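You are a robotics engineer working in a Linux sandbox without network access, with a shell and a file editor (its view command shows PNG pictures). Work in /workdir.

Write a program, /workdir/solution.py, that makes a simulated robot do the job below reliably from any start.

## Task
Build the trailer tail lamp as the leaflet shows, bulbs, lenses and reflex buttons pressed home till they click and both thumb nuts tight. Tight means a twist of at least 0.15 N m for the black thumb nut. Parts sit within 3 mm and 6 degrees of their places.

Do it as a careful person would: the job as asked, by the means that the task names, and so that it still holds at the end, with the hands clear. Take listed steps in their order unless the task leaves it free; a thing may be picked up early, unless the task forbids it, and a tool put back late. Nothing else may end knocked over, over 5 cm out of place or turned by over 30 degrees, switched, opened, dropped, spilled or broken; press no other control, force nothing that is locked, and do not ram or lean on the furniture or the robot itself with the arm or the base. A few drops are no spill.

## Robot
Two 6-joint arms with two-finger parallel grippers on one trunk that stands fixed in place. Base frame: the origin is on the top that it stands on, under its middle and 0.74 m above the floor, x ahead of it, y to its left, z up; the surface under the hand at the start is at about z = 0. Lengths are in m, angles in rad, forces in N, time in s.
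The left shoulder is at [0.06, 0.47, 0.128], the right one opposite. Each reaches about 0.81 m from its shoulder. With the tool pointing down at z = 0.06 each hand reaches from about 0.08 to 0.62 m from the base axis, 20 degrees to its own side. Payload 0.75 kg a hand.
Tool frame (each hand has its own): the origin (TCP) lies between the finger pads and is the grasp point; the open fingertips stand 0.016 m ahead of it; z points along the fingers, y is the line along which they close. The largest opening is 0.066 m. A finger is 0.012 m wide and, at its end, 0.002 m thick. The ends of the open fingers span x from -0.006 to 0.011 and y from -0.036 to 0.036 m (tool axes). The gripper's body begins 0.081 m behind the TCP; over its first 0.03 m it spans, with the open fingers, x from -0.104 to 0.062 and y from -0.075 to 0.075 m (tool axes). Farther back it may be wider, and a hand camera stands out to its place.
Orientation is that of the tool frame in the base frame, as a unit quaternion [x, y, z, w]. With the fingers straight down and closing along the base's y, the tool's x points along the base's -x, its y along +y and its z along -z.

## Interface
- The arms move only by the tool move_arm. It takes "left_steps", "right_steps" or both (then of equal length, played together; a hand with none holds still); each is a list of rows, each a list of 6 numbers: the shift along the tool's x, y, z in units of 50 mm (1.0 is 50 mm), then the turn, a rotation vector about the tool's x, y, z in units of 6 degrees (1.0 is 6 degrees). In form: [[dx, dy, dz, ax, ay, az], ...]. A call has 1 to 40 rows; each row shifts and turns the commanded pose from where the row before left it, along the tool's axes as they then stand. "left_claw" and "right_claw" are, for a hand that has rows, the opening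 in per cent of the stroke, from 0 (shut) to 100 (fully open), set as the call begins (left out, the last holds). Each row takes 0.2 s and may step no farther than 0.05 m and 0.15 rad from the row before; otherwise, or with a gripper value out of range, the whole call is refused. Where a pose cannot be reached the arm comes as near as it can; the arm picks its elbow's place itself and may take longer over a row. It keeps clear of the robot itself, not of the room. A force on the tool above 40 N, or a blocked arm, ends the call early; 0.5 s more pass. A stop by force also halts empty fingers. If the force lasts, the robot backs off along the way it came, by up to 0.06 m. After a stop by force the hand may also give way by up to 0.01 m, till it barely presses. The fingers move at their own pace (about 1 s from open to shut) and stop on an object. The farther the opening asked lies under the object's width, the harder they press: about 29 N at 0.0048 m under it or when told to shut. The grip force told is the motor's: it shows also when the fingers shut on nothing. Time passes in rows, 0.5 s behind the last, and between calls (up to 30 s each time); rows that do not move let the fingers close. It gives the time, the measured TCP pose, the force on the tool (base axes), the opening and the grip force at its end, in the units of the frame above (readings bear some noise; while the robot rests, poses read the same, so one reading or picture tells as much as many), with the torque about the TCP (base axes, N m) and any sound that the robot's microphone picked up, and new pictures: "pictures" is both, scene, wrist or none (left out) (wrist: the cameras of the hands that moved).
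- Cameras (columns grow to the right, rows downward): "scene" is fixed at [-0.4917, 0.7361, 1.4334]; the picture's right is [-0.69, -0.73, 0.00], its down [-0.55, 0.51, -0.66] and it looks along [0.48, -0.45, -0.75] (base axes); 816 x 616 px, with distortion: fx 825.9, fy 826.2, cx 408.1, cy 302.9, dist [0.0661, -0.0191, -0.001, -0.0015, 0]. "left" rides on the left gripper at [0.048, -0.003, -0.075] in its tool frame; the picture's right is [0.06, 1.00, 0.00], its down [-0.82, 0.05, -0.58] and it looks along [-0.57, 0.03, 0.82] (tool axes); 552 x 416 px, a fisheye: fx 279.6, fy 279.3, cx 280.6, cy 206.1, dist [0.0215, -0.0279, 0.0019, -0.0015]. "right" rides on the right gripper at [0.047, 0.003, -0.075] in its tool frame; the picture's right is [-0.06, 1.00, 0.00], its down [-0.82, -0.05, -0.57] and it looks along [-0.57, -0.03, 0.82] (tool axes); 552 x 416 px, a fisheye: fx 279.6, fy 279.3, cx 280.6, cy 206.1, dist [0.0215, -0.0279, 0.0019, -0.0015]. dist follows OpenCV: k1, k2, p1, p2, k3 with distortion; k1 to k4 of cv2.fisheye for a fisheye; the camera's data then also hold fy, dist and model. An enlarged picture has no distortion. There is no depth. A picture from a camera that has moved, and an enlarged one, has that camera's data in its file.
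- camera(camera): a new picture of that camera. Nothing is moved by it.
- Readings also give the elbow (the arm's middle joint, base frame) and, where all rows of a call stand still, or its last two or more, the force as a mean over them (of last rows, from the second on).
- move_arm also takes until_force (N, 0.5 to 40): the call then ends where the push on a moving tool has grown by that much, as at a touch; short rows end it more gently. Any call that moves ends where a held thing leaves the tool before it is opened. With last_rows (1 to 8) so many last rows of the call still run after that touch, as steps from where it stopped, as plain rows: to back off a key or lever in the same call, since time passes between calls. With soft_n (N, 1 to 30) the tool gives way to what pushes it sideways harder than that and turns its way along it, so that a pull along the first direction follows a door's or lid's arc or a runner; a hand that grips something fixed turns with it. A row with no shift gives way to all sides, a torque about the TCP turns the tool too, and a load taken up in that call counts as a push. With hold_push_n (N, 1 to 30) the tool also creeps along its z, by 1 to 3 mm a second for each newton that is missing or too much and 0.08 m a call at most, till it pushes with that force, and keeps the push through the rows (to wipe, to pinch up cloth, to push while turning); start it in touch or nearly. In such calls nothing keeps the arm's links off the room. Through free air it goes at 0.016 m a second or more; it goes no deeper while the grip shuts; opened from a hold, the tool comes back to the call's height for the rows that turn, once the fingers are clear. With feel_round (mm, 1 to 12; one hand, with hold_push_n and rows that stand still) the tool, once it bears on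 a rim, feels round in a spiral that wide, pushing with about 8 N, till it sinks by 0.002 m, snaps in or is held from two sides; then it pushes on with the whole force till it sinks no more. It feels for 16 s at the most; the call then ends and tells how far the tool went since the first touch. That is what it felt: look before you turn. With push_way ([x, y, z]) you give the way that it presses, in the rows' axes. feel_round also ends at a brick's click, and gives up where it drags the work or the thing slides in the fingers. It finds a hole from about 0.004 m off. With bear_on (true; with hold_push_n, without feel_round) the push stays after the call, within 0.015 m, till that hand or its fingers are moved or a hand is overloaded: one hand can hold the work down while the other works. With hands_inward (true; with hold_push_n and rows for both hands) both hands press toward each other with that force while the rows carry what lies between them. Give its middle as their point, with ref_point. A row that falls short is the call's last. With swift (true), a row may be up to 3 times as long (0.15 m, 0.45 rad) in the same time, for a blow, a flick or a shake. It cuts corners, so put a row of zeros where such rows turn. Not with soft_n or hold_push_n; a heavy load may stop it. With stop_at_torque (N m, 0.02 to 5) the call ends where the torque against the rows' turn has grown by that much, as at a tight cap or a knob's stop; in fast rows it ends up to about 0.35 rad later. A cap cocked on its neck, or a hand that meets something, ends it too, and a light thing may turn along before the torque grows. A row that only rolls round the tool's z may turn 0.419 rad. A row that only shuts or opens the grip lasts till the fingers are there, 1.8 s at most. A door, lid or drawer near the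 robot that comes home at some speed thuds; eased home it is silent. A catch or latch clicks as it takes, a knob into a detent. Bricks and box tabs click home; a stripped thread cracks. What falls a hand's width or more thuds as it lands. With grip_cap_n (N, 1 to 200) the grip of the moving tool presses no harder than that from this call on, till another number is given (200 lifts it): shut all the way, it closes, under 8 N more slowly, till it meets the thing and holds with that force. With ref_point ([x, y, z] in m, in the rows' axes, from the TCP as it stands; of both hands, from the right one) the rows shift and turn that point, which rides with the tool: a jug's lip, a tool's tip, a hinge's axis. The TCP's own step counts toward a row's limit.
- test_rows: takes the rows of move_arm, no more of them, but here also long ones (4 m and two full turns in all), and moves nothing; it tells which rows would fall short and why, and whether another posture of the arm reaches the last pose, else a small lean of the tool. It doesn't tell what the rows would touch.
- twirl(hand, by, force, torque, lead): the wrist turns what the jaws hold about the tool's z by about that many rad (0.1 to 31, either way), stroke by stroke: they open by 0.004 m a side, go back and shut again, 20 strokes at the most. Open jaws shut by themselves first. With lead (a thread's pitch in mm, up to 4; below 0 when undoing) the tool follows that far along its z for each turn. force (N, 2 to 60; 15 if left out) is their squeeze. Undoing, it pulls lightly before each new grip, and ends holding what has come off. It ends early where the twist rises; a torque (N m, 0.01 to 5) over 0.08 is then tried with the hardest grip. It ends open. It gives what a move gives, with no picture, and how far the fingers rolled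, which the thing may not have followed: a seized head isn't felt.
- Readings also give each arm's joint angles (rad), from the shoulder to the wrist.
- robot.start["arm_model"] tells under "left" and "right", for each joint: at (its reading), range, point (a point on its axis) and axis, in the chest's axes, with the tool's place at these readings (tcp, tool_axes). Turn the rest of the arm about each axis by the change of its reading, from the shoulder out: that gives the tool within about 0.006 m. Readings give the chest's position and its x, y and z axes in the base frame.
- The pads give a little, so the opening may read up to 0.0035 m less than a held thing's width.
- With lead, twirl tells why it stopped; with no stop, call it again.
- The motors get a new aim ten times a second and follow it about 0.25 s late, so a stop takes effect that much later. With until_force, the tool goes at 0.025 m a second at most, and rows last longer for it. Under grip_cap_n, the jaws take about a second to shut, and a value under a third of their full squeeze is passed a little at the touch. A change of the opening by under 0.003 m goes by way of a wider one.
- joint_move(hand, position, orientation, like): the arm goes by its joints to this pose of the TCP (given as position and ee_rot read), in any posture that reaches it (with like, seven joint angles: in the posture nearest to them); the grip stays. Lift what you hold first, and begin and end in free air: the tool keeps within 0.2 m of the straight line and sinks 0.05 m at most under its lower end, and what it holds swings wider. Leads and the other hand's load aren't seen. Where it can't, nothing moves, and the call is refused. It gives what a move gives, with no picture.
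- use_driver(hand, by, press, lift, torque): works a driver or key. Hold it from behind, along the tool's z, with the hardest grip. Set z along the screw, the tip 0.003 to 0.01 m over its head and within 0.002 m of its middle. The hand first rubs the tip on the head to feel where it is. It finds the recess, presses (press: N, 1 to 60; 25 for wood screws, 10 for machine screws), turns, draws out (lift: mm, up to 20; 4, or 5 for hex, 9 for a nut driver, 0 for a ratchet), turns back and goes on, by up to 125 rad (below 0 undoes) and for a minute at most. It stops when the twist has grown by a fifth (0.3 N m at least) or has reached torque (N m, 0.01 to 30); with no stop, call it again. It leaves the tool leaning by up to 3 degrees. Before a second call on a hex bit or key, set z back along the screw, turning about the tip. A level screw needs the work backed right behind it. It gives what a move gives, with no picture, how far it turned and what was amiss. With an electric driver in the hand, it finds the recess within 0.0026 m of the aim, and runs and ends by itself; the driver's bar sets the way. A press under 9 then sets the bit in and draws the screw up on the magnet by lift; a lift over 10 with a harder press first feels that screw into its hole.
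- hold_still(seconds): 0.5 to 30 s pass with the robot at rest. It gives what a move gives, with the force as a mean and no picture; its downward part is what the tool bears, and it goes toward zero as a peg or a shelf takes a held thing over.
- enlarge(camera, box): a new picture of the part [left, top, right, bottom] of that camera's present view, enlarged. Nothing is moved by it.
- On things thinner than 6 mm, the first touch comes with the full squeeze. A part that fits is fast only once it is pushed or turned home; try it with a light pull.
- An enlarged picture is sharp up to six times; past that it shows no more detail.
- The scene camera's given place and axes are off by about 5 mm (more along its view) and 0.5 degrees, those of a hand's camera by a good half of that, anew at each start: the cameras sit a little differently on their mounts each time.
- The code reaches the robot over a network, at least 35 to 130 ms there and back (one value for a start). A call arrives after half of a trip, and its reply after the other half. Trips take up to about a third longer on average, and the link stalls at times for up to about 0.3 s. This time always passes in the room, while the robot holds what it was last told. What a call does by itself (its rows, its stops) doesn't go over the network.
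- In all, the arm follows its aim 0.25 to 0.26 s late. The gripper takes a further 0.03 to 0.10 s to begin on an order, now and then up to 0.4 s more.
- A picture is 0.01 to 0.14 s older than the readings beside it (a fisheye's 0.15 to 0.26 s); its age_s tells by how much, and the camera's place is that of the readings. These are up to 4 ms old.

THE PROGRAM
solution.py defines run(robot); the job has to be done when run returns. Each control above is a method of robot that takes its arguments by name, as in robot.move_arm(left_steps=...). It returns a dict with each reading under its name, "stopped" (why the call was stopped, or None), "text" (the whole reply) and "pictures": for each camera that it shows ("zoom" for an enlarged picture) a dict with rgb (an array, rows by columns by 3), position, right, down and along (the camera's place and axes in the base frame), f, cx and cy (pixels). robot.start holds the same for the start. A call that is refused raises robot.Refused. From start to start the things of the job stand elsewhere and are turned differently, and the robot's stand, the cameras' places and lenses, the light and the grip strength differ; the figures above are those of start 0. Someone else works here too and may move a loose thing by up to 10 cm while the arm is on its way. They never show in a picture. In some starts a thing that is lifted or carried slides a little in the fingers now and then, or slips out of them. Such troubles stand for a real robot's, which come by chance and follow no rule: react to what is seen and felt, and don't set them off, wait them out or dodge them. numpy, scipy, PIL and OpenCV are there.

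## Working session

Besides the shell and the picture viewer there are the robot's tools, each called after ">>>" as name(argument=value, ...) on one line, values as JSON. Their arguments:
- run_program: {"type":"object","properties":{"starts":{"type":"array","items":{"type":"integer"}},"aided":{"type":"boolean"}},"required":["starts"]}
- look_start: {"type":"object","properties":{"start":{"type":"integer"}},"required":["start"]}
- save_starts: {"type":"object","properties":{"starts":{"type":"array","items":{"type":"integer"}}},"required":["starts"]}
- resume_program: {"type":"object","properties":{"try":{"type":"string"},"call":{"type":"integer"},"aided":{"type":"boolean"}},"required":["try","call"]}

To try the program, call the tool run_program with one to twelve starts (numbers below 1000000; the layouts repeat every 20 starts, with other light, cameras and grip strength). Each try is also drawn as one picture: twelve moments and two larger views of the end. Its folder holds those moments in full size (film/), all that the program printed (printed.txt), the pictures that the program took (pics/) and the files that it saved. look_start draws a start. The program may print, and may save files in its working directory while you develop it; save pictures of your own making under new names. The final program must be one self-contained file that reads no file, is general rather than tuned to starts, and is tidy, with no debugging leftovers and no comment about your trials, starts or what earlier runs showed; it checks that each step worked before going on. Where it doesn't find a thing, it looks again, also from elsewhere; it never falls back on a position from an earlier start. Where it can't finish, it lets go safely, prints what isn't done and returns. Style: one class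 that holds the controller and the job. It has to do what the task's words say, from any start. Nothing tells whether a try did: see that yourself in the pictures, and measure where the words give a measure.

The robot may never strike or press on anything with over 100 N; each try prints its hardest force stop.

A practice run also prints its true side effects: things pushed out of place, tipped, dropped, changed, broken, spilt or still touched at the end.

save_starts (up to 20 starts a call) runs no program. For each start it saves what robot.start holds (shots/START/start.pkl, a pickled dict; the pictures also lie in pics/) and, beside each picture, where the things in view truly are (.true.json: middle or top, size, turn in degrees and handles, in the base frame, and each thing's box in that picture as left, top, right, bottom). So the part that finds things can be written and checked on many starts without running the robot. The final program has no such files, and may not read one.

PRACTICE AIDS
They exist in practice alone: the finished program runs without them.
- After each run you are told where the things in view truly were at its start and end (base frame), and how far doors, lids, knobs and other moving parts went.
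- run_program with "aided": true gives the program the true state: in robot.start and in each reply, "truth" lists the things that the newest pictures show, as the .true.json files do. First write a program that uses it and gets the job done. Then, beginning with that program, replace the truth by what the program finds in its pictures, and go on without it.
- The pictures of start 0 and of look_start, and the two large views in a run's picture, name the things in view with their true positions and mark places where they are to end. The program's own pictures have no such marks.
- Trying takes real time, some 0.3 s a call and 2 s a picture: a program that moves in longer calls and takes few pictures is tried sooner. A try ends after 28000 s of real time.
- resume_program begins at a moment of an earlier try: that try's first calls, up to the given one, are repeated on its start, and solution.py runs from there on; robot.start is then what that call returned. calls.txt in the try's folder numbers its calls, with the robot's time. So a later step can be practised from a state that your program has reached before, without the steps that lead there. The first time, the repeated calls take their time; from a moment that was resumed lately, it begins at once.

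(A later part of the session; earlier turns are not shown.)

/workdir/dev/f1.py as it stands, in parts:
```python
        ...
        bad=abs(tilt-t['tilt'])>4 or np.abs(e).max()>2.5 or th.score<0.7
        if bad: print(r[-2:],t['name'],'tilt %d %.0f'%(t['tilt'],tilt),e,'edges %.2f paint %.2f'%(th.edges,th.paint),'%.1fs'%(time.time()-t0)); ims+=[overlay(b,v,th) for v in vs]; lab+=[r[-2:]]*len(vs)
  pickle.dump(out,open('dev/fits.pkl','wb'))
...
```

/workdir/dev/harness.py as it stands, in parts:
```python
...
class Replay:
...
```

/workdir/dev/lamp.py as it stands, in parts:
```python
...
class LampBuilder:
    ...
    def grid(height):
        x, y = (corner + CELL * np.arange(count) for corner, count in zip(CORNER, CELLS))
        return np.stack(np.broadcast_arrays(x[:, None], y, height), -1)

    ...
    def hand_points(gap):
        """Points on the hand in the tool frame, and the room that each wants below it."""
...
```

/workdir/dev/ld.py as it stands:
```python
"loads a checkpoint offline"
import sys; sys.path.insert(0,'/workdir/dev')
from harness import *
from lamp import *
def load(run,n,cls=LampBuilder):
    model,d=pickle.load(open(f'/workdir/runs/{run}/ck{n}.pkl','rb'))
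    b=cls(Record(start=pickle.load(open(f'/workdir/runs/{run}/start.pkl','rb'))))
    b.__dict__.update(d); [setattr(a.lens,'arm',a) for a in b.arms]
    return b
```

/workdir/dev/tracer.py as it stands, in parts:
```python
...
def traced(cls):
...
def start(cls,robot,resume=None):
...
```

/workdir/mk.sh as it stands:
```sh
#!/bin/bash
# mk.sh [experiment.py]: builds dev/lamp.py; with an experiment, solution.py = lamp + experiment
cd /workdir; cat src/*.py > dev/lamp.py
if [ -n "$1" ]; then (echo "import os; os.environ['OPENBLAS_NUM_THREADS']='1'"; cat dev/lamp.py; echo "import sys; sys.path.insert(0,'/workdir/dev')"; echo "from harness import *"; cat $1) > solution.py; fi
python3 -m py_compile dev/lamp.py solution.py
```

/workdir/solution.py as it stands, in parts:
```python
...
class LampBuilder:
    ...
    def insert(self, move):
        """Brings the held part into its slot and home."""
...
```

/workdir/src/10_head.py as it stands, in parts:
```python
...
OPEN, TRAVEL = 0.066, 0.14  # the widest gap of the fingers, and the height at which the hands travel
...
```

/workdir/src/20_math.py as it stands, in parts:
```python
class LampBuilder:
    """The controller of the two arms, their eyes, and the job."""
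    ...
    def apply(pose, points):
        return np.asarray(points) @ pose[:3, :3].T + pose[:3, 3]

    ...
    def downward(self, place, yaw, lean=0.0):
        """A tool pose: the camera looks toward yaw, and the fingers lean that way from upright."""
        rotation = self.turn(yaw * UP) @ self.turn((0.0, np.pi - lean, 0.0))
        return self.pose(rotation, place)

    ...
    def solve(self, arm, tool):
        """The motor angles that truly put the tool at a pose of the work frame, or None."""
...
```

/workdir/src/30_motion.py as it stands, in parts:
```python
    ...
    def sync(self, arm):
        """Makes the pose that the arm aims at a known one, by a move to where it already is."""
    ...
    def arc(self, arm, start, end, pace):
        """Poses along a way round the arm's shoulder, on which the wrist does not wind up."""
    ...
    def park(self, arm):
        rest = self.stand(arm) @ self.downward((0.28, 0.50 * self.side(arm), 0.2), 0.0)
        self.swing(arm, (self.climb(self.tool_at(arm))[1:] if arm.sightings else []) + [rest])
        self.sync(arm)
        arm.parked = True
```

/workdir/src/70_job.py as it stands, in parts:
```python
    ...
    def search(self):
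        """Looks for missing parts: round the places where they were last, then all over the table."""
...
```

```bash
cd /workdir; grep -l test_rows runs/*/calls.txt | head; grep -rl test_rows exp dev | head; cat dev/harness.py; ls exp dev; ls runs/032_start45 | head -50
```

```text
import sys,time,pickle,copy,os
import numpy as np, cv2
cv2.setNumThreads(1)
np.set_printoptions(linewidth=200,suppress=True,precision=2)
class Rec:
    "records every call and reply, so that a try can be replayed offline"
    def __init__(s,robot): s.r=robot; s.start=robot.start; s.Refused=robot.Refused; s.calls=[]; s.f=open('calls.pkl','wb'); pickle.dump(robot.start,s.f)
    def __getattr__(s,name):
        def call(**kw):
            try: r=getattr(s.r,name)(**kw)
            except s.Refused as e:
                pickle.dump((name,kw,str(e)),s.f); s.calls.append(name); raise
            k=dict(r); k['pictures']={a:{**p,'rgb':cv2.imencode('.png',p['rgb'])[1]} for a,p in (r.get('pictures') or {}).items()}
            pickle.dump((name,kw,k),s.f); s.f.flush(); s.calls.append(name); return r
        return call
class Done(BaseException): pass
class Replay:
    class Refused(Exception): pass
    def __init__(s,run,stop=None): s.f=open(run+'/calls.pkl','rb'); s.start=pickle.load(s.f); s.calls=[]; s.stop=stop
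    def next(s):
        if s.stop is not None and len(s.calls)>=s.stop: raise Done
        try: n,kw,r=pickle.load(s.f)
        except EOFError: raise Done
        s.calls.append(n)
        if not isinstance(r,str):
            for p in r['pictures'].values(): p['rgb']=cv2.imdecode(p['rgb'],1)
        return n,kw,r
    def __getattr__(s,name):
        def call(**kw):
            n,k,r=s.next()
            if n!=name: print('replay diverged at',len(s.calls),n,name); raise Done
            if isinstance(r,str): raise s.Refused(r)
            return r
        return call
import json
def save(b,tag=''):
    "the builder's state, named by the count of calls so far"
    r=b.robot; n=getattr(b,'n0',0)+len(r.calls); d={k:v for k,v in b.__dict__.items() if k!='robot' and not callable(v)}
    pickle.dump(d,open(f'ck{n}.pkl','wb')); print('checkpoint',n,tag)
def restore(cls,robot,run,n):
    b=cls.__new__(cls); b.__dict__.update(pickle.load(open(f'/workdir/runs/{run}/ck{n}.pkl','rb'))); b.robot=Rec(robot); b.n0=n; return b
def truth(s=None):
    if s is None: s=os.getcwd()
    if isinstance(s,str): s=int(s.rstrip('/').split('start')[-1].split('_')[0])
    s%=20
    d=json.load(open(f'/workdir/shots/{s}/pics/000_scene.true.json'))['things']
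    for c in ('left','right'):
        for t in json.load(open(f'/workdir/shots/{s}/pics/000_{c}.true.json'))['things']:
            if not any(t['centre']==u['centre'] for u in d): d.append(t)
    H=np.array([t['centre'] for t in d if 'housing' in t['name']][0])*[1,1,0]
    for t in d: t['c']=np.array(t['centre'])-H
    return d
dev:
G.pkl
__pycache__
a1.py
a2.py
a3.py
a4.py
a5.py
a6.py
a7.py
a8.py
a9.py
cache.py
cal.pkl
ed.py
edge.py
f1.py
f2.py
f3.py
f4.py
fits.pkl
g1.py
harness.py
j1.py
j2.py
j3.py
joints.pkl
lamp.py
ld.py
lib.py
mont.py
n1.py
n2.py
n3.py
n4.py
p1.py
q1.py
rev.py
s1.py
t1.py
t2.py
t3.py
t4.py
t5.py
t6.py
t7.py
t8.py
tracer.py
z.py

exp:
common.py
e1.py
e10.py
e2.py
e3.py
e4.py
e5.py
e6.py
e7.py
e8.py
e9.py
r.py
t1.py
t2.py
w.py
calls.pkl
calls.txt
ck132.pkl
ck164.pkl
ck196.pkl
ck228.pkl
ck260.pkl
ck310.pkl
ck345.pkl
ck378.pkl
ck411.pkl
ck448.pkl
ck481.pkl
ck562.pkl
ck595.pkl
ck676.pkl
ck708.pkl
ck721.pkl
ck736.pkl
ck751.pkl
ck764.pkl
ck779.pkl
ck794.pkl
ck807.pkl
ck826.pkl
ck858.pkl
ck89.pkl
film
film.png
pics
printed.txt
solution.py
start.pkl
trace.txt
```

View /workdir/start0/pics/000_scene.png

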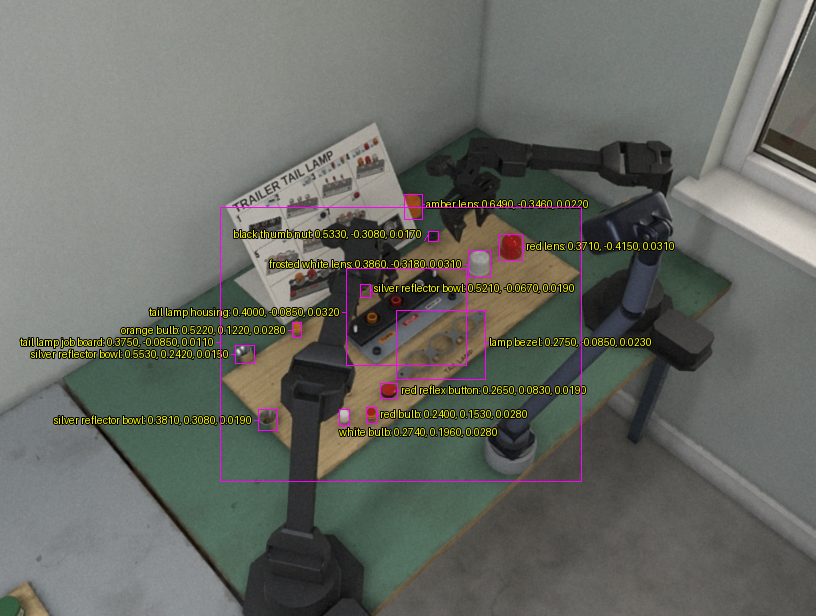

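```bash
cd /workdir; cat > exp/k.py <<'EOF'
def run(robot):
    import pickle
    b=LampBuilder(robot); arm=b.arms[1]; b.park(b.arms[0]); b.sync(arm)
    rng=np.random.default_rng(1); out=[]
    def rows(ps):
        r=[]
        for a,c in zip(ps,ps[1:]):
            s=np.linalg.inv(a)@c; r.append([float(v) for v in np.r_[s[:3,3]/0.05,np.degrees(Rotation.from_matrix(s[:3,:3]).as_rotvec())/6]])
        return r
    while len(out)<500:
        p=np.array([rng.uniform(0.03,0.22),rng.uniform(-0.2,0.2),rng.choice([0.02,0.14])])
        T=b.downward(p,rng.uniform(-np.pi,np.pi),rng.choice([0,rng.uniform(-1,1)]))
        q=b.solve(arm,T)
        if q is None: continue
        w=T[:3,3]-0.2*T[:3,2]
        if min(np.hypot(*p[:2]),np.hypot(*w[:2]))>0.2: continue
        way=b.arc(arm,arm.aim,T,0.04); way=way[len(way)//3::len(way)//3][:2]+[T]
        r=robot.test_rows(right_steps=rows([arm.aim]+way))
        out.append((T,q,r['text']))
        if len(out)<12: print(p,r.keys(),r['text'])
    pickle.dump(out,open('k.pkl','wb'))
EOF
./mk.sh exp/k.py
```

```text
(no output)
```

>>> run_program(starts=[2])

```text
start 2: the program ran to its end; ended at 28 s after 503 calls; force stops 0; side effects: none; picture: runs/033_start2/film.png
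truly, at the start (base frame, m): silver reflector bowl middle [0.222, 0.148, 0.019], turned 153.0 degrees; silver reflector bowl middle [0.381, 0.356, 0.019], turned 176.0 degrees; silver reflector bowl middle [0.454, -0.097, 0.019], turned 79.0 degrees; lamp bezel middle [0.225, -0.035, 0.023], turned -90.0 degrees; orange bulb middle [0.516, 0.359, 0.009], turned 90.0 degrees; amber lens middle [0.351, -0.406, 0.031], turned -90.0 degrees; red bulb middle [0.323, 0.178, 0.028], turned 121.0 degrees; red lens middle [0.358, -0.274, 0.031], turned 91.0 degrees; white bulb middle [0.552, 0.226, 0.019], turned -171.0 degrees; frosted white lens middle [0.459, 0.001, 0.031], turned 2.0 degrees; black thumb nut middle [0.242, -0.216, 0.017], turned -34.0 degrees; red reflex button middle [0.416, 0.176, 0.019], turned 5.0 degrees; black thumb nut middle [0.417, -0.207, 0.017], turned -98.0 degrees; red reflex button middle [0.331, 0.277, 0.019], turned -160.0 degrees; tail lamp housing middle [0.35, -0.035, 0.032], turned -90.0 degrees; tail lamp job board middle [0.325, -0.035, 0.011], turned -90.0 degrees
truly, at the end (base frame, m): silver reflector bowl middle [0.222, 0.148, 0.019], turned 153.0 degrees; silver reflector bowl middle [0.381, 0.356, 0.019], turned 176.0 degrees; silver reflector bowl middle [0.454, -0.097, 0.019], turned 79.0 degrees; lamp bezel middle [0.225, -0.035, 0.023], turned -90.0 degrees; orange bulb middle [0.516, 0.359, 0.009], turned 90.0 degrees; amber lens middle [0.351, -0.406, 0.031], turned -90.0 degrees; red bulb middle [0.323, 0.178, 0.028], turned 121.0 degrees; red lens middle [0.358, -0.274, 0.031], turned 91.0 degrees; white bulb middle [0.552, 0.226, 0.019], turned -171.0 degrees; frosted white lens middle [0.459, 0.001, 0.031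], turned 2.0 degrees; black thumb nut middle [0.242, -0.216, 0.017], turned -34.0 degrees; red reflex button middle [0.416, 0.176, 0.019], turned 5.0 degrees; black thumb nut middle [0.417, -0.207, 0.017], turned -98.0 degrees; red reflex button middle [0.331, 0.277, 0.019], turned -160.0 degrees; tail lamp housing middle [0.35, -0.035, 0.032], turned -90.0 degrees; tail lamp job board middle [0.325, -0.035, 0.011], turned -90.0 degrees
[0.17 0.02 0.14] dict_keys(['stopped', 'text', 'every row is in reach', 'pictures']) every row is in reach
[ 0.17 -0.09  0.02] dict_keys(['stopped', 'text', 'every row is in reach', 'pictures']) every row is in reach
[0.17 0.02 0.14] dict_keys(['stopped', 'text', 'every row is in reach', 'pictures']) every row is in reach
[ 0.08 -0.11  0.14] dict_keys(['stopped', 'text', 'every row is in reach', 'pictures']) every row is in reach
[ 0.06 -0.01  0.02] dict_keys(['stopped', 'text', 'right hand would fall short', 'pictures']) right hand would fall short: row 3 (row 3: the arm would meet the robot's body; short by 0.033 m and 0.035 rad; no clear posture reaches the last pose from here)
[0.03 0.07 0.02] dict_keys(['stopped', 'text', 'right hand would fall short', 'pictures']) right hand would fall short: row 3 (row 3: the arm would meet the robot's body; short by 0.058 m and 0.244 rad; no clear posture reaches the last pose from here)
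[ 0.11 -0.16  0.02] dict_keys(['stopped', 'text', 'every row is in reach', 'pictures']) every row is in reach
[ 0.15 -0.03  0.14] dict_keys(['stopped', 'text', 'every row is in reach', 'pictures']) every row is in reach
[0.09 0.02 0.14] dict_keys(['stopped', 'text', 'every row is in reach', 'pictures']) every row is in reach
[ 0.08 -0.17  0.14] dict_keys(['stopped', 'text', 'every row is in reach', 'pictures']) every row is in reach
[ 0.05 -0.05  0.02] dict_keys(['stopped', 'text', 'right hand would fall short', 'pictures']) right hand would fall short: row 3 (row 3: the arm would meet the robot's body; short by 0.038 m and 0.105 rad; no clear posture reaches the last pose from here)
```

```bash
cd /workdir; cat > dev/k1.py <<'EOF'
import pickle,numpy as np,collections,re
from ld import *
out=pickle.load(open('../runs/033_start2/k.pkl','rb'))
print(collections.Counter(re.sub(r'[\d.]+','#',t)[:100] for _,_,t in out).most_common(12))
b=LampBuilder(Record(start=pickle.load(open('../runs/032_start42/start.pkl','rb'))))
arm=b.arms[1]
print(arm.points)
rows=[]
for T,q,t in out:
    ok='every row' in t
    if not ok and not re.search(r"short: row 3 .*robot's body",t): continue
    w=T[:3,3]-0.2*T[:3,2]; s=arm.points[1]
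    hp=b.apply(T,b.hand_points(OPEN)[0])
    def seg(a,c,o=np.zeros(2)):
        P=np.linspace(a,c,60); return np.hypot(P[:,0]-o[0],P[:,1]-o[1]).min()
    rows.append((ok,np.hypot(*hp[:,:2].T).min(),seg(s,w),seg(w,T[:3,3]-0.08*T[:3,2]),seg(T[:3,3]-0.08*T[:3,2],T[:3,3]),T[2,3],w[2],w[0],w[1]))
R=np.array(rows); print(len(R),R[:,0].sum())
import matplotlib; matplotlib.use('Agg'); import matplotlib.pyplot as P
f,ax=P.subplots(1,3,figsize=(18,7))
ax[0].scatter(R[:,1],np.minimum(R[:,2],R[:,3]),c=['g' if r else 'r' for r in R[:,0]],s=10+200*R[:,5]); ax[0].grid()
ax[1].scatter(R[:,1],R[:,4],c=['g' if r else 'r' for r in R[:,0]],s=10+200*R[:,5]); ax[1].grid()
m=R[:,1]>0.07
ax[2].scatter(R[m,7],R[m,8],c=['g' if r else 'r' for r in R[m,0]],s=10+200*R[m,5]); ax[2].grid()
P.tight_layout(); P.savefig('../pics/k.png',dpi=70)
EOF
cd dev; python3 k1.py
```

```text
[('every row is in reach', 418), ("right hand would fall short: row # (row #: the arm would meet the robot's body; short by # m and # r", 82)]
[[ 0.06 -0.47  0.08]
 [ 0.06 -0.47  0.13]
 [ 0.14 -0.37  0.41]
 [ 0.26 -0.22  0.45]
 [ 0.32 -0.14  0.47]
 [ 0.32 -0.14  0.37]]
500 418.0Traceback (most recent call last):
  File "/workdir/dev/k1.py", line 18, in <module>
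    import matplotlib; matplotlib.use('Agg'); import matplotlib.pyplot as P
    ^^^^^^^^^^^^^^^^^
ModuleNotFoundError: No module named 'matplotlib'
```

```bash
cd /workdir/dev; sed -i '/^import matplotlib/,$d' k1.py; cat >> k1.py <<'EOF'
bad=R[R[:,0]==0]; bad=bad[np.argsort(-bad[:,1])]
print('ok, hand min, arm seg, wrist-body seg, body-tool seg, z, wz, wx, wy'); print((bad[:45]*1000).round(0))
good=R[R[:,0]==1]
for k in (1,2,3,4): print(k,np.sort(good[:,k]*1000)[:12].round(0))
EOF
python3 k1.py
```

```text
[('every row is in reach', 418), ("right hand would fall short: row # (row #: the arm would meet the robot's body; short by # m and # r", 82)]
[[ 0.06 -0.47  0.08]
 [ 0.06 -0.47  0.13]
 [ 0.14 -0.37  0.41]
 [ 0.26 -0.22  0.45]
 [ 0.32 -0.14  0.47]
 [ 0.32 -0.14  0.37]]
500 418.0
ok, hand min, arm seg, wrist-body seg, body-tool seg, z, wz, wx, wy
[[   0.   70.   54.  113.  148.   20.  130.  -76.   83.]
 [   0.   57.   41.   97.  133.   20.  163.  -58.   77.]
 [   0.   48.   35.   52.   94.  140.  264.  -42.   34.]
 [   0.   42.   17.   76.  108.   20.  200.  -29.   70.]
 [   0.   33.   89.   94.   94.   20.  220.   91.   24.]
 [   0.   31.   58.   58.   99.   20.  168.    1.  -58.]
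 [   0.   30.   39.   86.   86.  140.  340.   35.   79.]
 [   0.   28.  153.   99.   75.   20.  183.  155.   -9.]
 [   0.   27.   90.   90.   90.   20.  220.   43.  -79.]
 [   0.   26.   88.   91.   91.   20.  220.   89.   20.]
 [   0.   23.  102.  100.  101.   20.  207.  103.   12.]
 [   0.   23.   15.   93.  105.   20.  163.    6.   99.]
 [   0.   23.   88.   88.   88.   20.  220.   82.  -32.]
 [   0.   23.   41.   68.   68.   20.  220.   39.   56.]
 [   0.   22.   50.   50.   85.   20.  210.   23.  -44.]
 [   0.   22.   78.   74.   63.   20.  216.   80.   49.]
 [   0.   21.   14.   89.  105.  140.  296.  -27.   86.]
 [   0.   19.   51.   51.  114.   20.  167.   45.  -24.]
 [   0.   18.  134.   94.   80.   20.  182.  140.   30.]
 [   0.   18.   94.   94.   94.   20.  220.   81.  -47.]
 [   0.   16.   79.   80.   80.   20.  220.   80.   10.]
 [   0.   16.  132.   97.   93.   20.  187.  106.  -78.]
 [   0.   16.  193.  105.   55.   20.  131.  199.   -8.]
 [   0.   14.   77.   77.   77.   20.  220.   52.  -56.]
 [   0.   14.   43.   65.   74.   20.  217.   41.   51.]
 [   0.   14.   98.   98.   98.   20.  220.   98.   -2.]
 [   0.   14.   55.   55.   55.   20.  220.   51.  -22.]
 [   0.   14.   86.   88.   88.   20.  220.   87.   16.]
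 [   0.   13.   27.   92.   91.   20.  186.  -46.  107.]
 [   0.   13.  133.   86.   70.   20.  191.   72. -112.]
 [   0.   13.   76.   74.   73.   20.  219.   65.  -38.]
 [   0.   12.   69.   69.   69.   20.  220.   45.  -52.]
 [   0.   12.   62.   59.   57.   20.  220.   54.  -30.]
 [   0.   12.   47.   47.   77.   20.  208.   46.   -7.]
 [   0.   12.   74.   74.   74.   20.  220.   54.  -50.]
 [   0.   11.    4.   23.   58.   20.  159.   -6.   40.]
 [   0.   11.   69.   62.   58.   20.  219.   68.   -9.]
 [   0.   11.   33.   19.   21.  140.  320.  -39.   27.]
 [   0.   11.   86.   86.   86.   20.  220.   61.  -61.]
 [   0.   11.   75.   75.   75.   20.  220.   67.  -33.]
 [   0.   11.   66.   72.   72.   20.  220.   66.   28.]
 [   0.   11.   23.   20.   53.   20.  176.  -26.   20.]
 [   0.   11.   46.   55.   55.  140.  340.   45.   30.]
 [   0.   10.   64.   90.   90.   20.  220.   64.   63.]
 [   0.   10.   85.   71.   62.   20.  219.   53.  -67.]]
1 [1. 1. 1. 2. 2. 2. 3. 4. 4. 5. 5. 6.]
2 [ 8.  9. 15. 22. 23. 23. 28. 32. 33. 33. 35. 35.]
3 [23. 34. 35. 36. 40. 42. 44. 45. 45. 45. 45. 49.]
4 [34. 45. 45. 51. 53. 55. 59. 60. 60. 62. 62. 64.]
```

```bash
cd /workdir/runs; cut -c1-420 032_start41/trace.txt | sed -n 1,30p; grep -n -B6 -A3 "bulb is no longer" 032_start41/trace.txt | cut -c1-260; cat ../dev/z.py
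```

```text
88   inspect left [185.1 285.0 20.7] -> bulb/orange [187.0 285.1 20.0] t0 0.93 
94   inspect left [-97.1 211.5 21.9] -> bowl/None [-96.1 212.0 21.0] t0 0.82 
100   inspect left [-108.2 321.2 18.1] -> bowl/None [-108.4 320.5 20.7] t0 0.81 
100 stock 24 views; bezel/None [-124.9 0.1 22.0] t0 0.62, lens/white [-103.4 -256.2 30.2] t1 0.81, lens/red [-18.7 -245.8 28.7] t1 0.78, lens/orange [-79.5 -343.4 28.7] t1 0.69, button/red [-17.6 422.2 7.7] t7 0.63, nut/black [-129.8 -180.3 15.9] t4 0.80, button/red [-200.3 180.2 9.4] t25 0.65, nut/black [150.2 -266.4 8.6] t14 0.59, bowl/None [146.9 357.3 18.6] t27 0.60, bulb/orange [187.0 285.1 20.0] t0 0.93, bowl/N
176   inspect left [-4.8 303.1 34.8] -> bulb/red [-3.6 302.7 25.6] t0 0.85 
182   inspect left [150.9 144.3 26.2] -> bulb/white [158.0 135.1 17.5] t53 0.83 
182 stock 22 views; bulb/red [-3.6 302.7 25.6] t0 0.85, bulb/white [158.0 135.1 17.5] t53 0.83 ; missing []
182 == advance ('bowl', 'orange') t=256 real 377
188   inspect left [-108.4 320.5 20.7] -> bowl/None [-108.5 320.6 20.7] t0 0.80 
188   plan bowl/None orange left 3.2 lean 15 roll -5 str 0.293 -> SEAT lean 15 roll 4 str 0.564
191   lower 47:(0.2 0.8 49.0 F4) 37:(0.2 0.3 38.5 F3)
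193   TROUBLE RuntimeError('the bowl is no longer where it was')
193 == advance ('bowl', 'orange') t=272 real 399
217   inspect left [-154.4 245.9 16.3] -> bowl/None [-154.0 247.7 20.7] t0 0.83 
217 stock 6 views; bowl/None [-154.0 247.7 20.7] t0 0.83 ; missing []
223   inspect left [-154.0 247.7 20.7] -> bowl/None [-154.2 247.6 20.9] t0 0.83 
223   plan bowl/None orange left 3.0 lean 15 roll -2 str 0.322 -> SEAT lean 15 roll 4 str 0.564
226   lower 47:(-0.0 1.3 48.6 F3) 37:(-0.3 1.4 37.6 F4)
228   last look [0.1 0.1 -1.1] 0.77
231   lower 22:(0.8 1.1 22.0 F4) 9:(1.0 0.7 8.6 F3) 0:(1.0 0.2 0.9 F4)
233   picked, opening 0.035
236   lamp [-0.2 0.5 0.2] yaw 0.02 0.83 from [-1.9 -0.1] calls 3
237   grip [1.9 0.0 10.6] moved [0.1 0.5 0.5] [0.2 -0.6 -0.1] 0.70 0.70 0.69 0.70
244   lower 41:(0.1 0.0 40.4 F2) 28:(-0.2 0.3 27.5 F2) 19:(-0.1 0.1 16.1 F2) 10:(1.2 -0.3 12.3 F0) 4:(0.1 0.1 3.7 F2) -2:(0.5 -0.3 0.9 F8)
249   seat bowl/None True 0.69 [0.2 0.0 2.3] t1 | 0.49 [2.0 -1.2 1.3] t4 | 0.40 [0.4 -0.1 7.8] t2
249 == advance ('bowl', 'red') t=342 real 487
255   inspect left [-96.1 212.0 21.0] -> bowl/None [-96.4 212.2 20.9] t0 0.82 
255   plan bowl/None white right 7.0 lean 20 roll 2 str 0.581 -> SEAT lean 20 roll -0 str 0.426
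260   lower 47:(-0.0 1.1 46.5 F-1) 37:(0.3 0.4 39.2 F2)
262   last look [-0.5 -0.5 -0.5] 0.83
109-506   lower 40:(-0.8 0.7 39.6 F2) 27:(0.1 1.8 27.6 F3) 18:(0.3 1.5 17.6 F3) 9:(0.6 0.4 10.8 F0) 3:(0.3 0.5 6.5 F4) -2:(0.1 0.1 0.1 F10)
110-511   seat bulb/red True 0.82 [0.5 0.4 2.8] t2 | 0.78 [2.0 1.9 3.5] t7 | 0.72 [1.5 1.4 10.1] t7
111-511 == advance ('bulb', 'white') t=678 real 883
112-519   inspect left [-235.9 132.7 9.5] -> bulb/white [-235.9 133.3 10.8] t90 0.84 
113-519   plan bulb/white white right 13.2 lean 55 roll -47 str 0.394 -> spot [-28.0 -172.0 9.0] t0 lean 35 roll -3 str 0.506
114-524   lower 47:(-2.7 1.8 48.2 F4) 37:(-1.6 1.7 38.2 F4)
115:526   TROUBLE RuntimeError('the bulb is no longer where it was')
116-526 == advance ('bulb', 'white') t=708 real 914
117-554   inspect right [66.4 62.3 36.0] -> bulb/white [51.4 78.1 41.4] t80 0.05 REJECTED
118-562   inspect left [-244.8 124.9 8.3] -> bulb/white [-235.7 133.3 10.4] t90 0.85 
119-562 stock 6 views; bulb/white [-235.7 133.3 10.4] t90 0.85 ; missing []
120-568   inspect left [-235.7 133.3 10.4] -> bulb/white [-235.8 133.2 10.8] t90 0.84 
121-568   plan bulb/white white right 13.1 lean 55 roll -47 str 0.390 -> spot [-28.0 -172.0 9.0] t0 lean 35 roll -3 str 0.506
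122-573   lower 47:(-1.5 0.8 47.1 F3) 37:(-0.9 -0.2 38.3 F3)
123:575   TROUBLE RuntimeError('the bulb is no longer where it was')
124-575 == advance ('bulb', 'white') t=796 real 1008
125-601   inspect left [-244.7 124.5 9.4] -> bulb/white [-235.7 133.3 10.5] t90 0.85 
126-601 stock 6 views; bulb/orange [69.2 62.2 35.7] t60 0.55, bulb/white [-235.7 133.3 10.5] t90 0.85 ; missing []
127-607   inspect left [-235.7 133.3 10.5] -> bulb/white [-235.6 133.3 10.7] t90 0.85 
128-607   plan bulb/white white right 13.2 lean 55 roll -49 str 0.381 -> spot [-28.0 -172.0 9.0] t0 lean 35 roll -3 str 0.506
129-612   lower 47:(2.3 -3.7 48.9 F4) 37:(1.0 -1.2 39.0 F3)
130:614   TROUBLE RuntimeError('the bulb is no longer where it was')
131-614 == advance ('bulb', 'white') t=861 real 1079
132-640   inspect left [-244.5 124.8 8.1] -> bulb/white [-235.8 133.1 10.4] t90 0.84 
133-640 stock 6 views; bulb/white [-235.8 133.1 10.4] t90 0.84 ; missing []
134-646   inspect left [-235.8 133.1 10.4] -> bulb/white [-235.6 133.4 10.6] t90 0.84 
135-646   plan bulb/white white right 13.1 lean 55 roll -47 str 0.391 -> spot [-28.0 -172.0 9.0] t0 lean 35 roll -3 str 0.506
136-651   lower 47:(-1.9 -0.3 47.3 F3) 37:(-1.4 0.8 38.5 F3)
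137:653   TROUBLE RuntimeError('the bulb is no longer where it was')
138-653 == advance ('bulb', 'white') t=926 real 1147
139-679   inspect left [-235.9 131.1 16.8] -> bulb/white [-235.8 133.4 10.5] t90 0.85 
140-679 stock 6 views; bulb/white [-235.8 133.4 10.5] t90 0.85 ; missing []
import sys; sys.path.insert(0,'/workdir/dev')
from harness import *; from mont import mont
R=Replay(sys.argv[1]); ims=[]; lab=[]; a=int(sys.argv[2]) if len(sys.argv)>2 else 0; z=int(sys.argv[3]) if len(sys.argv)>3 else 9999
try:
  while 1:
    n,k,r=R.next()
    if isinstance(r,str) or not a<=len(R.calls)<=z: continue
    for p in r['pictures'].values(): ims.append(p['rgb']); lab.append(len(R.calls))
    if 'click' in r['text'] or 'sound' in r['text']: print(len(R.calls),[l for l in r['text'].split('\n') if 'click' in l or 'sound' in l], [k for k in r if 'left' not in k and 'right' not in k])
except Done: pass
mont(ims[:30],'/workdir/pics/m.png',5 if len(ims)<=15 else 6,330 if len(ims)<=15 else 280,lab)
```

```bash
cd /workdir/dev; python3 z.py ../runs/032_start41 512 580; sed -n 85,108p ../runs/032_start41/trace.txt | cut -c1-220
```

```text
436   last look [-0.9 -0.7 -1.3] 0.77
439   lower 22:(-0.9 1.8 20.4 F3) 9:(-0.7 1.1 6.8 F2) 0:(-0.7 0.8 -3.2 F3)
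441   picked, opening 0.0176
444   grip [-0.7 0.0 8.8] moved [-0.9 1.2 -0.3] [-0.0 -0.5 0.3] 0.50 0.53 0.67 0.24
448   lower 40:(-0.3 0.9 39.8 F4) 20:(-0.2 0.2 18.4 F3) 7:(-0.0 0.1 6.1 F4) -2:(0.0 0.7 -0.0 F13)
451 == advance ('bulb', 'red') t=597 real 790
457   inspect left [-3.6 302.7 25.6] -> bulb/red [-3.8 303.0 26.1] t0 0.85 
457   plan bulb/red red left 5.7 lean 0 roll -2 str 0.436 -> spot [-220.0 92.0 0.0] t0 lean 0 roll -4 str 0.492
460   lower 47:(0.9 -0.4 48.0 F4) 37:(0.3 -0.0 36.8 F3)
462   last look [-0.0 -0.1 -0.9] 0.85
465   lower 22:(0.1 0.2 21.9 F4) 9:(0.1 0.3 8.7 F4) 0:(0.1 0.1 1.0 F3)
467   picked, opening 0.0176
470   grip [1.8 0.0 11.3] moved [0.8 0.4 -2.4] [0.3 -5.2 0.0] 0.55 0.54 0.58 0.47
474   lower 40:(-0.5 -0.8 39.9 F-2) 20:(-0.4 -0.1 19.5 F4) 7:(-0.4 0.4 6.0 F2) -2:(-0.5 0.2 0.6 F14)
477 == advance ('bulb', 'red') t=633 real 831
483   inspect left [-220.5 92.2 19.2] -> bulb/red [-220.7 94.4 19.4] t0 0.89 
483   plan bulb/red red right 0.0 lean 0 roll 4 str 0.506 -> SEAT lean 0 roll 4 str 0.550
488   lower 47:(-0.2 0.2 47.1 F3) 37:(0.4 -0.1 36.9 F4)
490   last look [-0.8 0.3 -0.6] 0.92
493   lower 22:(1.2 -0.2 22.2 F3) 9:(-0.6 0.3 10.3 F3) 0:(0.1 0.2 1.5 F3)
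495   picked, opening 0.0176
498   lamp [0.3 0.4 -0.1] yaw 0.07 0.87 from [5.5 9.2] calls 3
499   grip [1.8 0.0 10.5] moved [-0.1 0.4 0.9] [-1.1 0.2 0.0] 0.55 0.81 0.49 0.44
506   HEARD snap
```

View /workdir/pics/m.png

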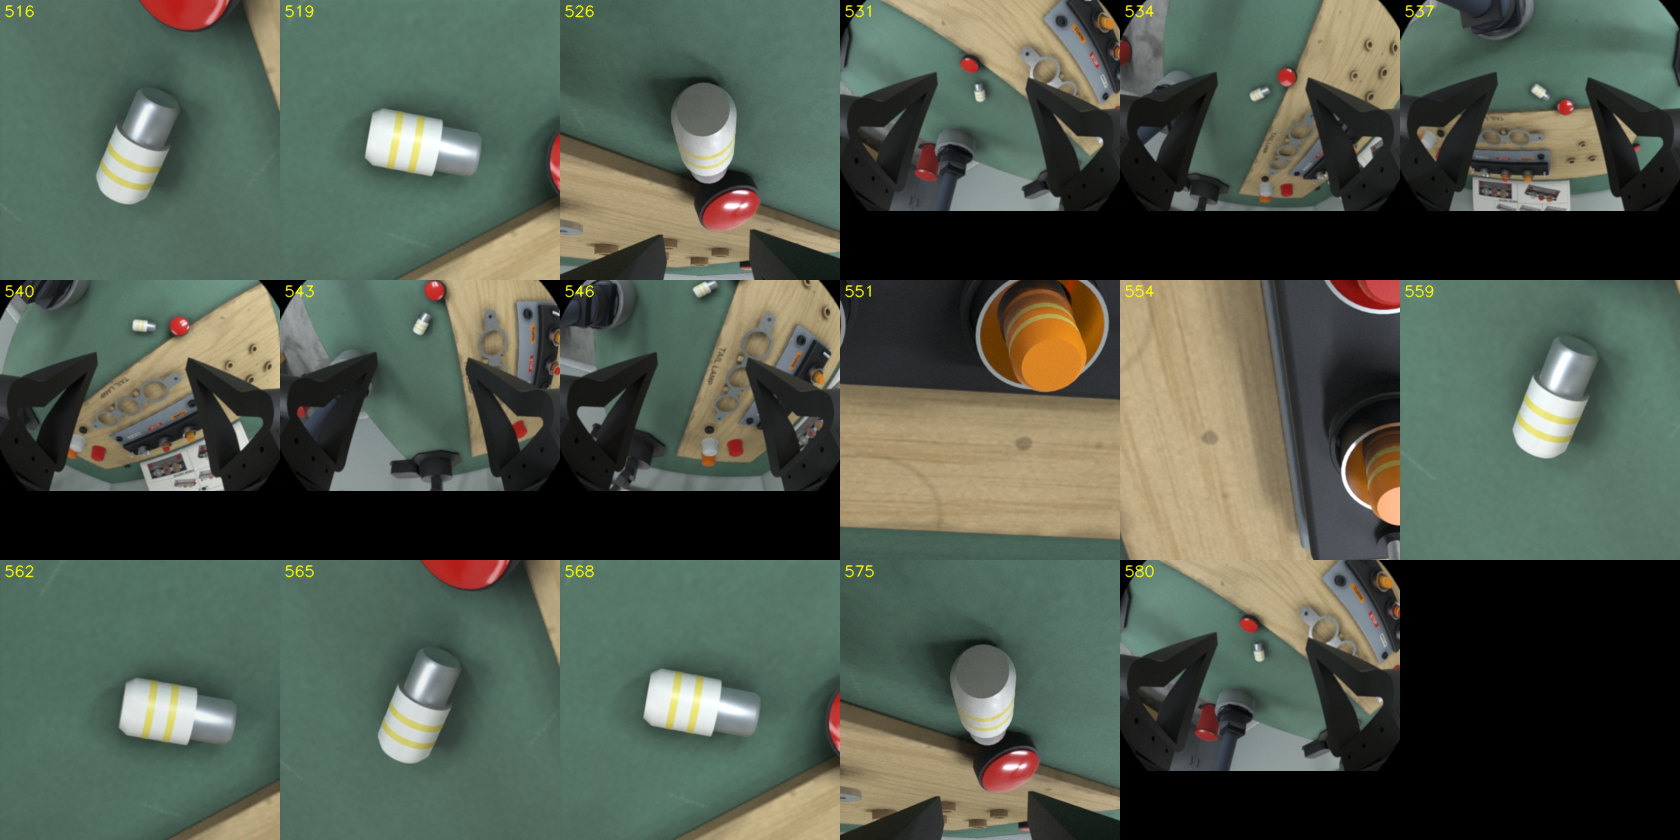

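```bash
cd /workdir/dev; cat > rp.py <<'EOF'
"replays a run offline from a checkpoint with the run's own program"
import sys; sys.path.insert(0,'/workdir/dev')
from harness import *
import importlib.util,tracer
from types import SimpleNamespace as Record
def replay(run,n,stop,patch=None):
    spec=importlib.util.spec_from_file_location('sol',f'/workdir/runs/{run}/solution.py'); m=importlib.util.module_from_spec(spec); spec.loader.exec_module(m)
    T=tracer.traced(m.LampBuilder); tracer.LOG[0]=sys.stdout
    if patch: T=patch(T)
    R=Replay(f'/workdir/runs/{run}',stop); b=T(R); b.n0=0; b.t0=time.time(); b.checkpoint=lambda:None
    if n:
        model,d=pickle.load(open(f'/workdir/runs/{run}/ck{n}.pkl','rb')); b.__dict__.update(d); [setattr(a.lens,'arm',a) for a in b.arms]
        while len(R.calls)<n: pickle.load(R.f); R.calls.append('x')
        b.get_bearings=lambda:None
    try: b.run()
    except Done: pass
    return b
EOF
cat > a.py <<'EOF'
from rp import *
def patch(T):
    class U(T):
        def fit(s,*a):
            r=super().fit(*a)
            if len(a[1])==1: print('   fit',s.n(),r.kind,'edges %.2f paint %.2f'%(r.edges,r.paint))
            return r
    return U
replay('032_start41',511,527,patch); replay('032_start41',182,194,patch)
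EOF
python3 a.py; grep -h "last look" ../runs/032*/trace.txt | awk '{print $NF}' | sort | head -20 | tr '\n' ' '
```

```text
511 == advance ('bulb', 'white') t=678 real 3255
519   inspect left [-235.9 132.7 9.5] -> bulb/white [-235.9 133.3 10.8] t90 0.84 
519   plan bulb/white white right 13.2 lean 55 roll -47 str 0.394 -> spot [-28.0 -172.0 9.0] t0 lean 35 roll -3 str 0.506
524   lower 47:(-2.7 1.8 48.2 F4) 37:(-1.6 1.7 38.2 F4)
   fit 526 bulb edges 0.53 paint 0.49
526   TROUBLE RuntimeError('the bulb is no longer where it was')
Trouble: the bulb is no longer where it was.
526 == advance ('bulb', 'white') t=708 real 3256
182 == advance ('bowl', 'orange') t=256 real 3257
188   inspect left [-108.4 320.5 20.7] -> bowl/None [-108.5 320.6 20.7] t0 0.80 
188   plan bowl/None orange left 3.2 lean 15 roll -5 str 0.293 -> SEAT lean 15 roll 4 str 0.564
191   lower 47:(0.2 0.8 49.0 F4) 37:(0.2 0.3 38.5 F3)
   fit 193 bowl edges 0.05 paint 1.00
193   TROUBLE RuntimeError('the bowl is no longer where it was')
Trouble: the bowl is no longer where it was.
193 == advance ('bowl', 'orange') t=272 real 3257
0.63 0.63 0.63 0.65 0.65 0.66 0.67 0.68 0.68 0.69 0.69 0.70 0.71 0.72 0.72 0.73 0.74 0.75 0.75 0.77 
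```

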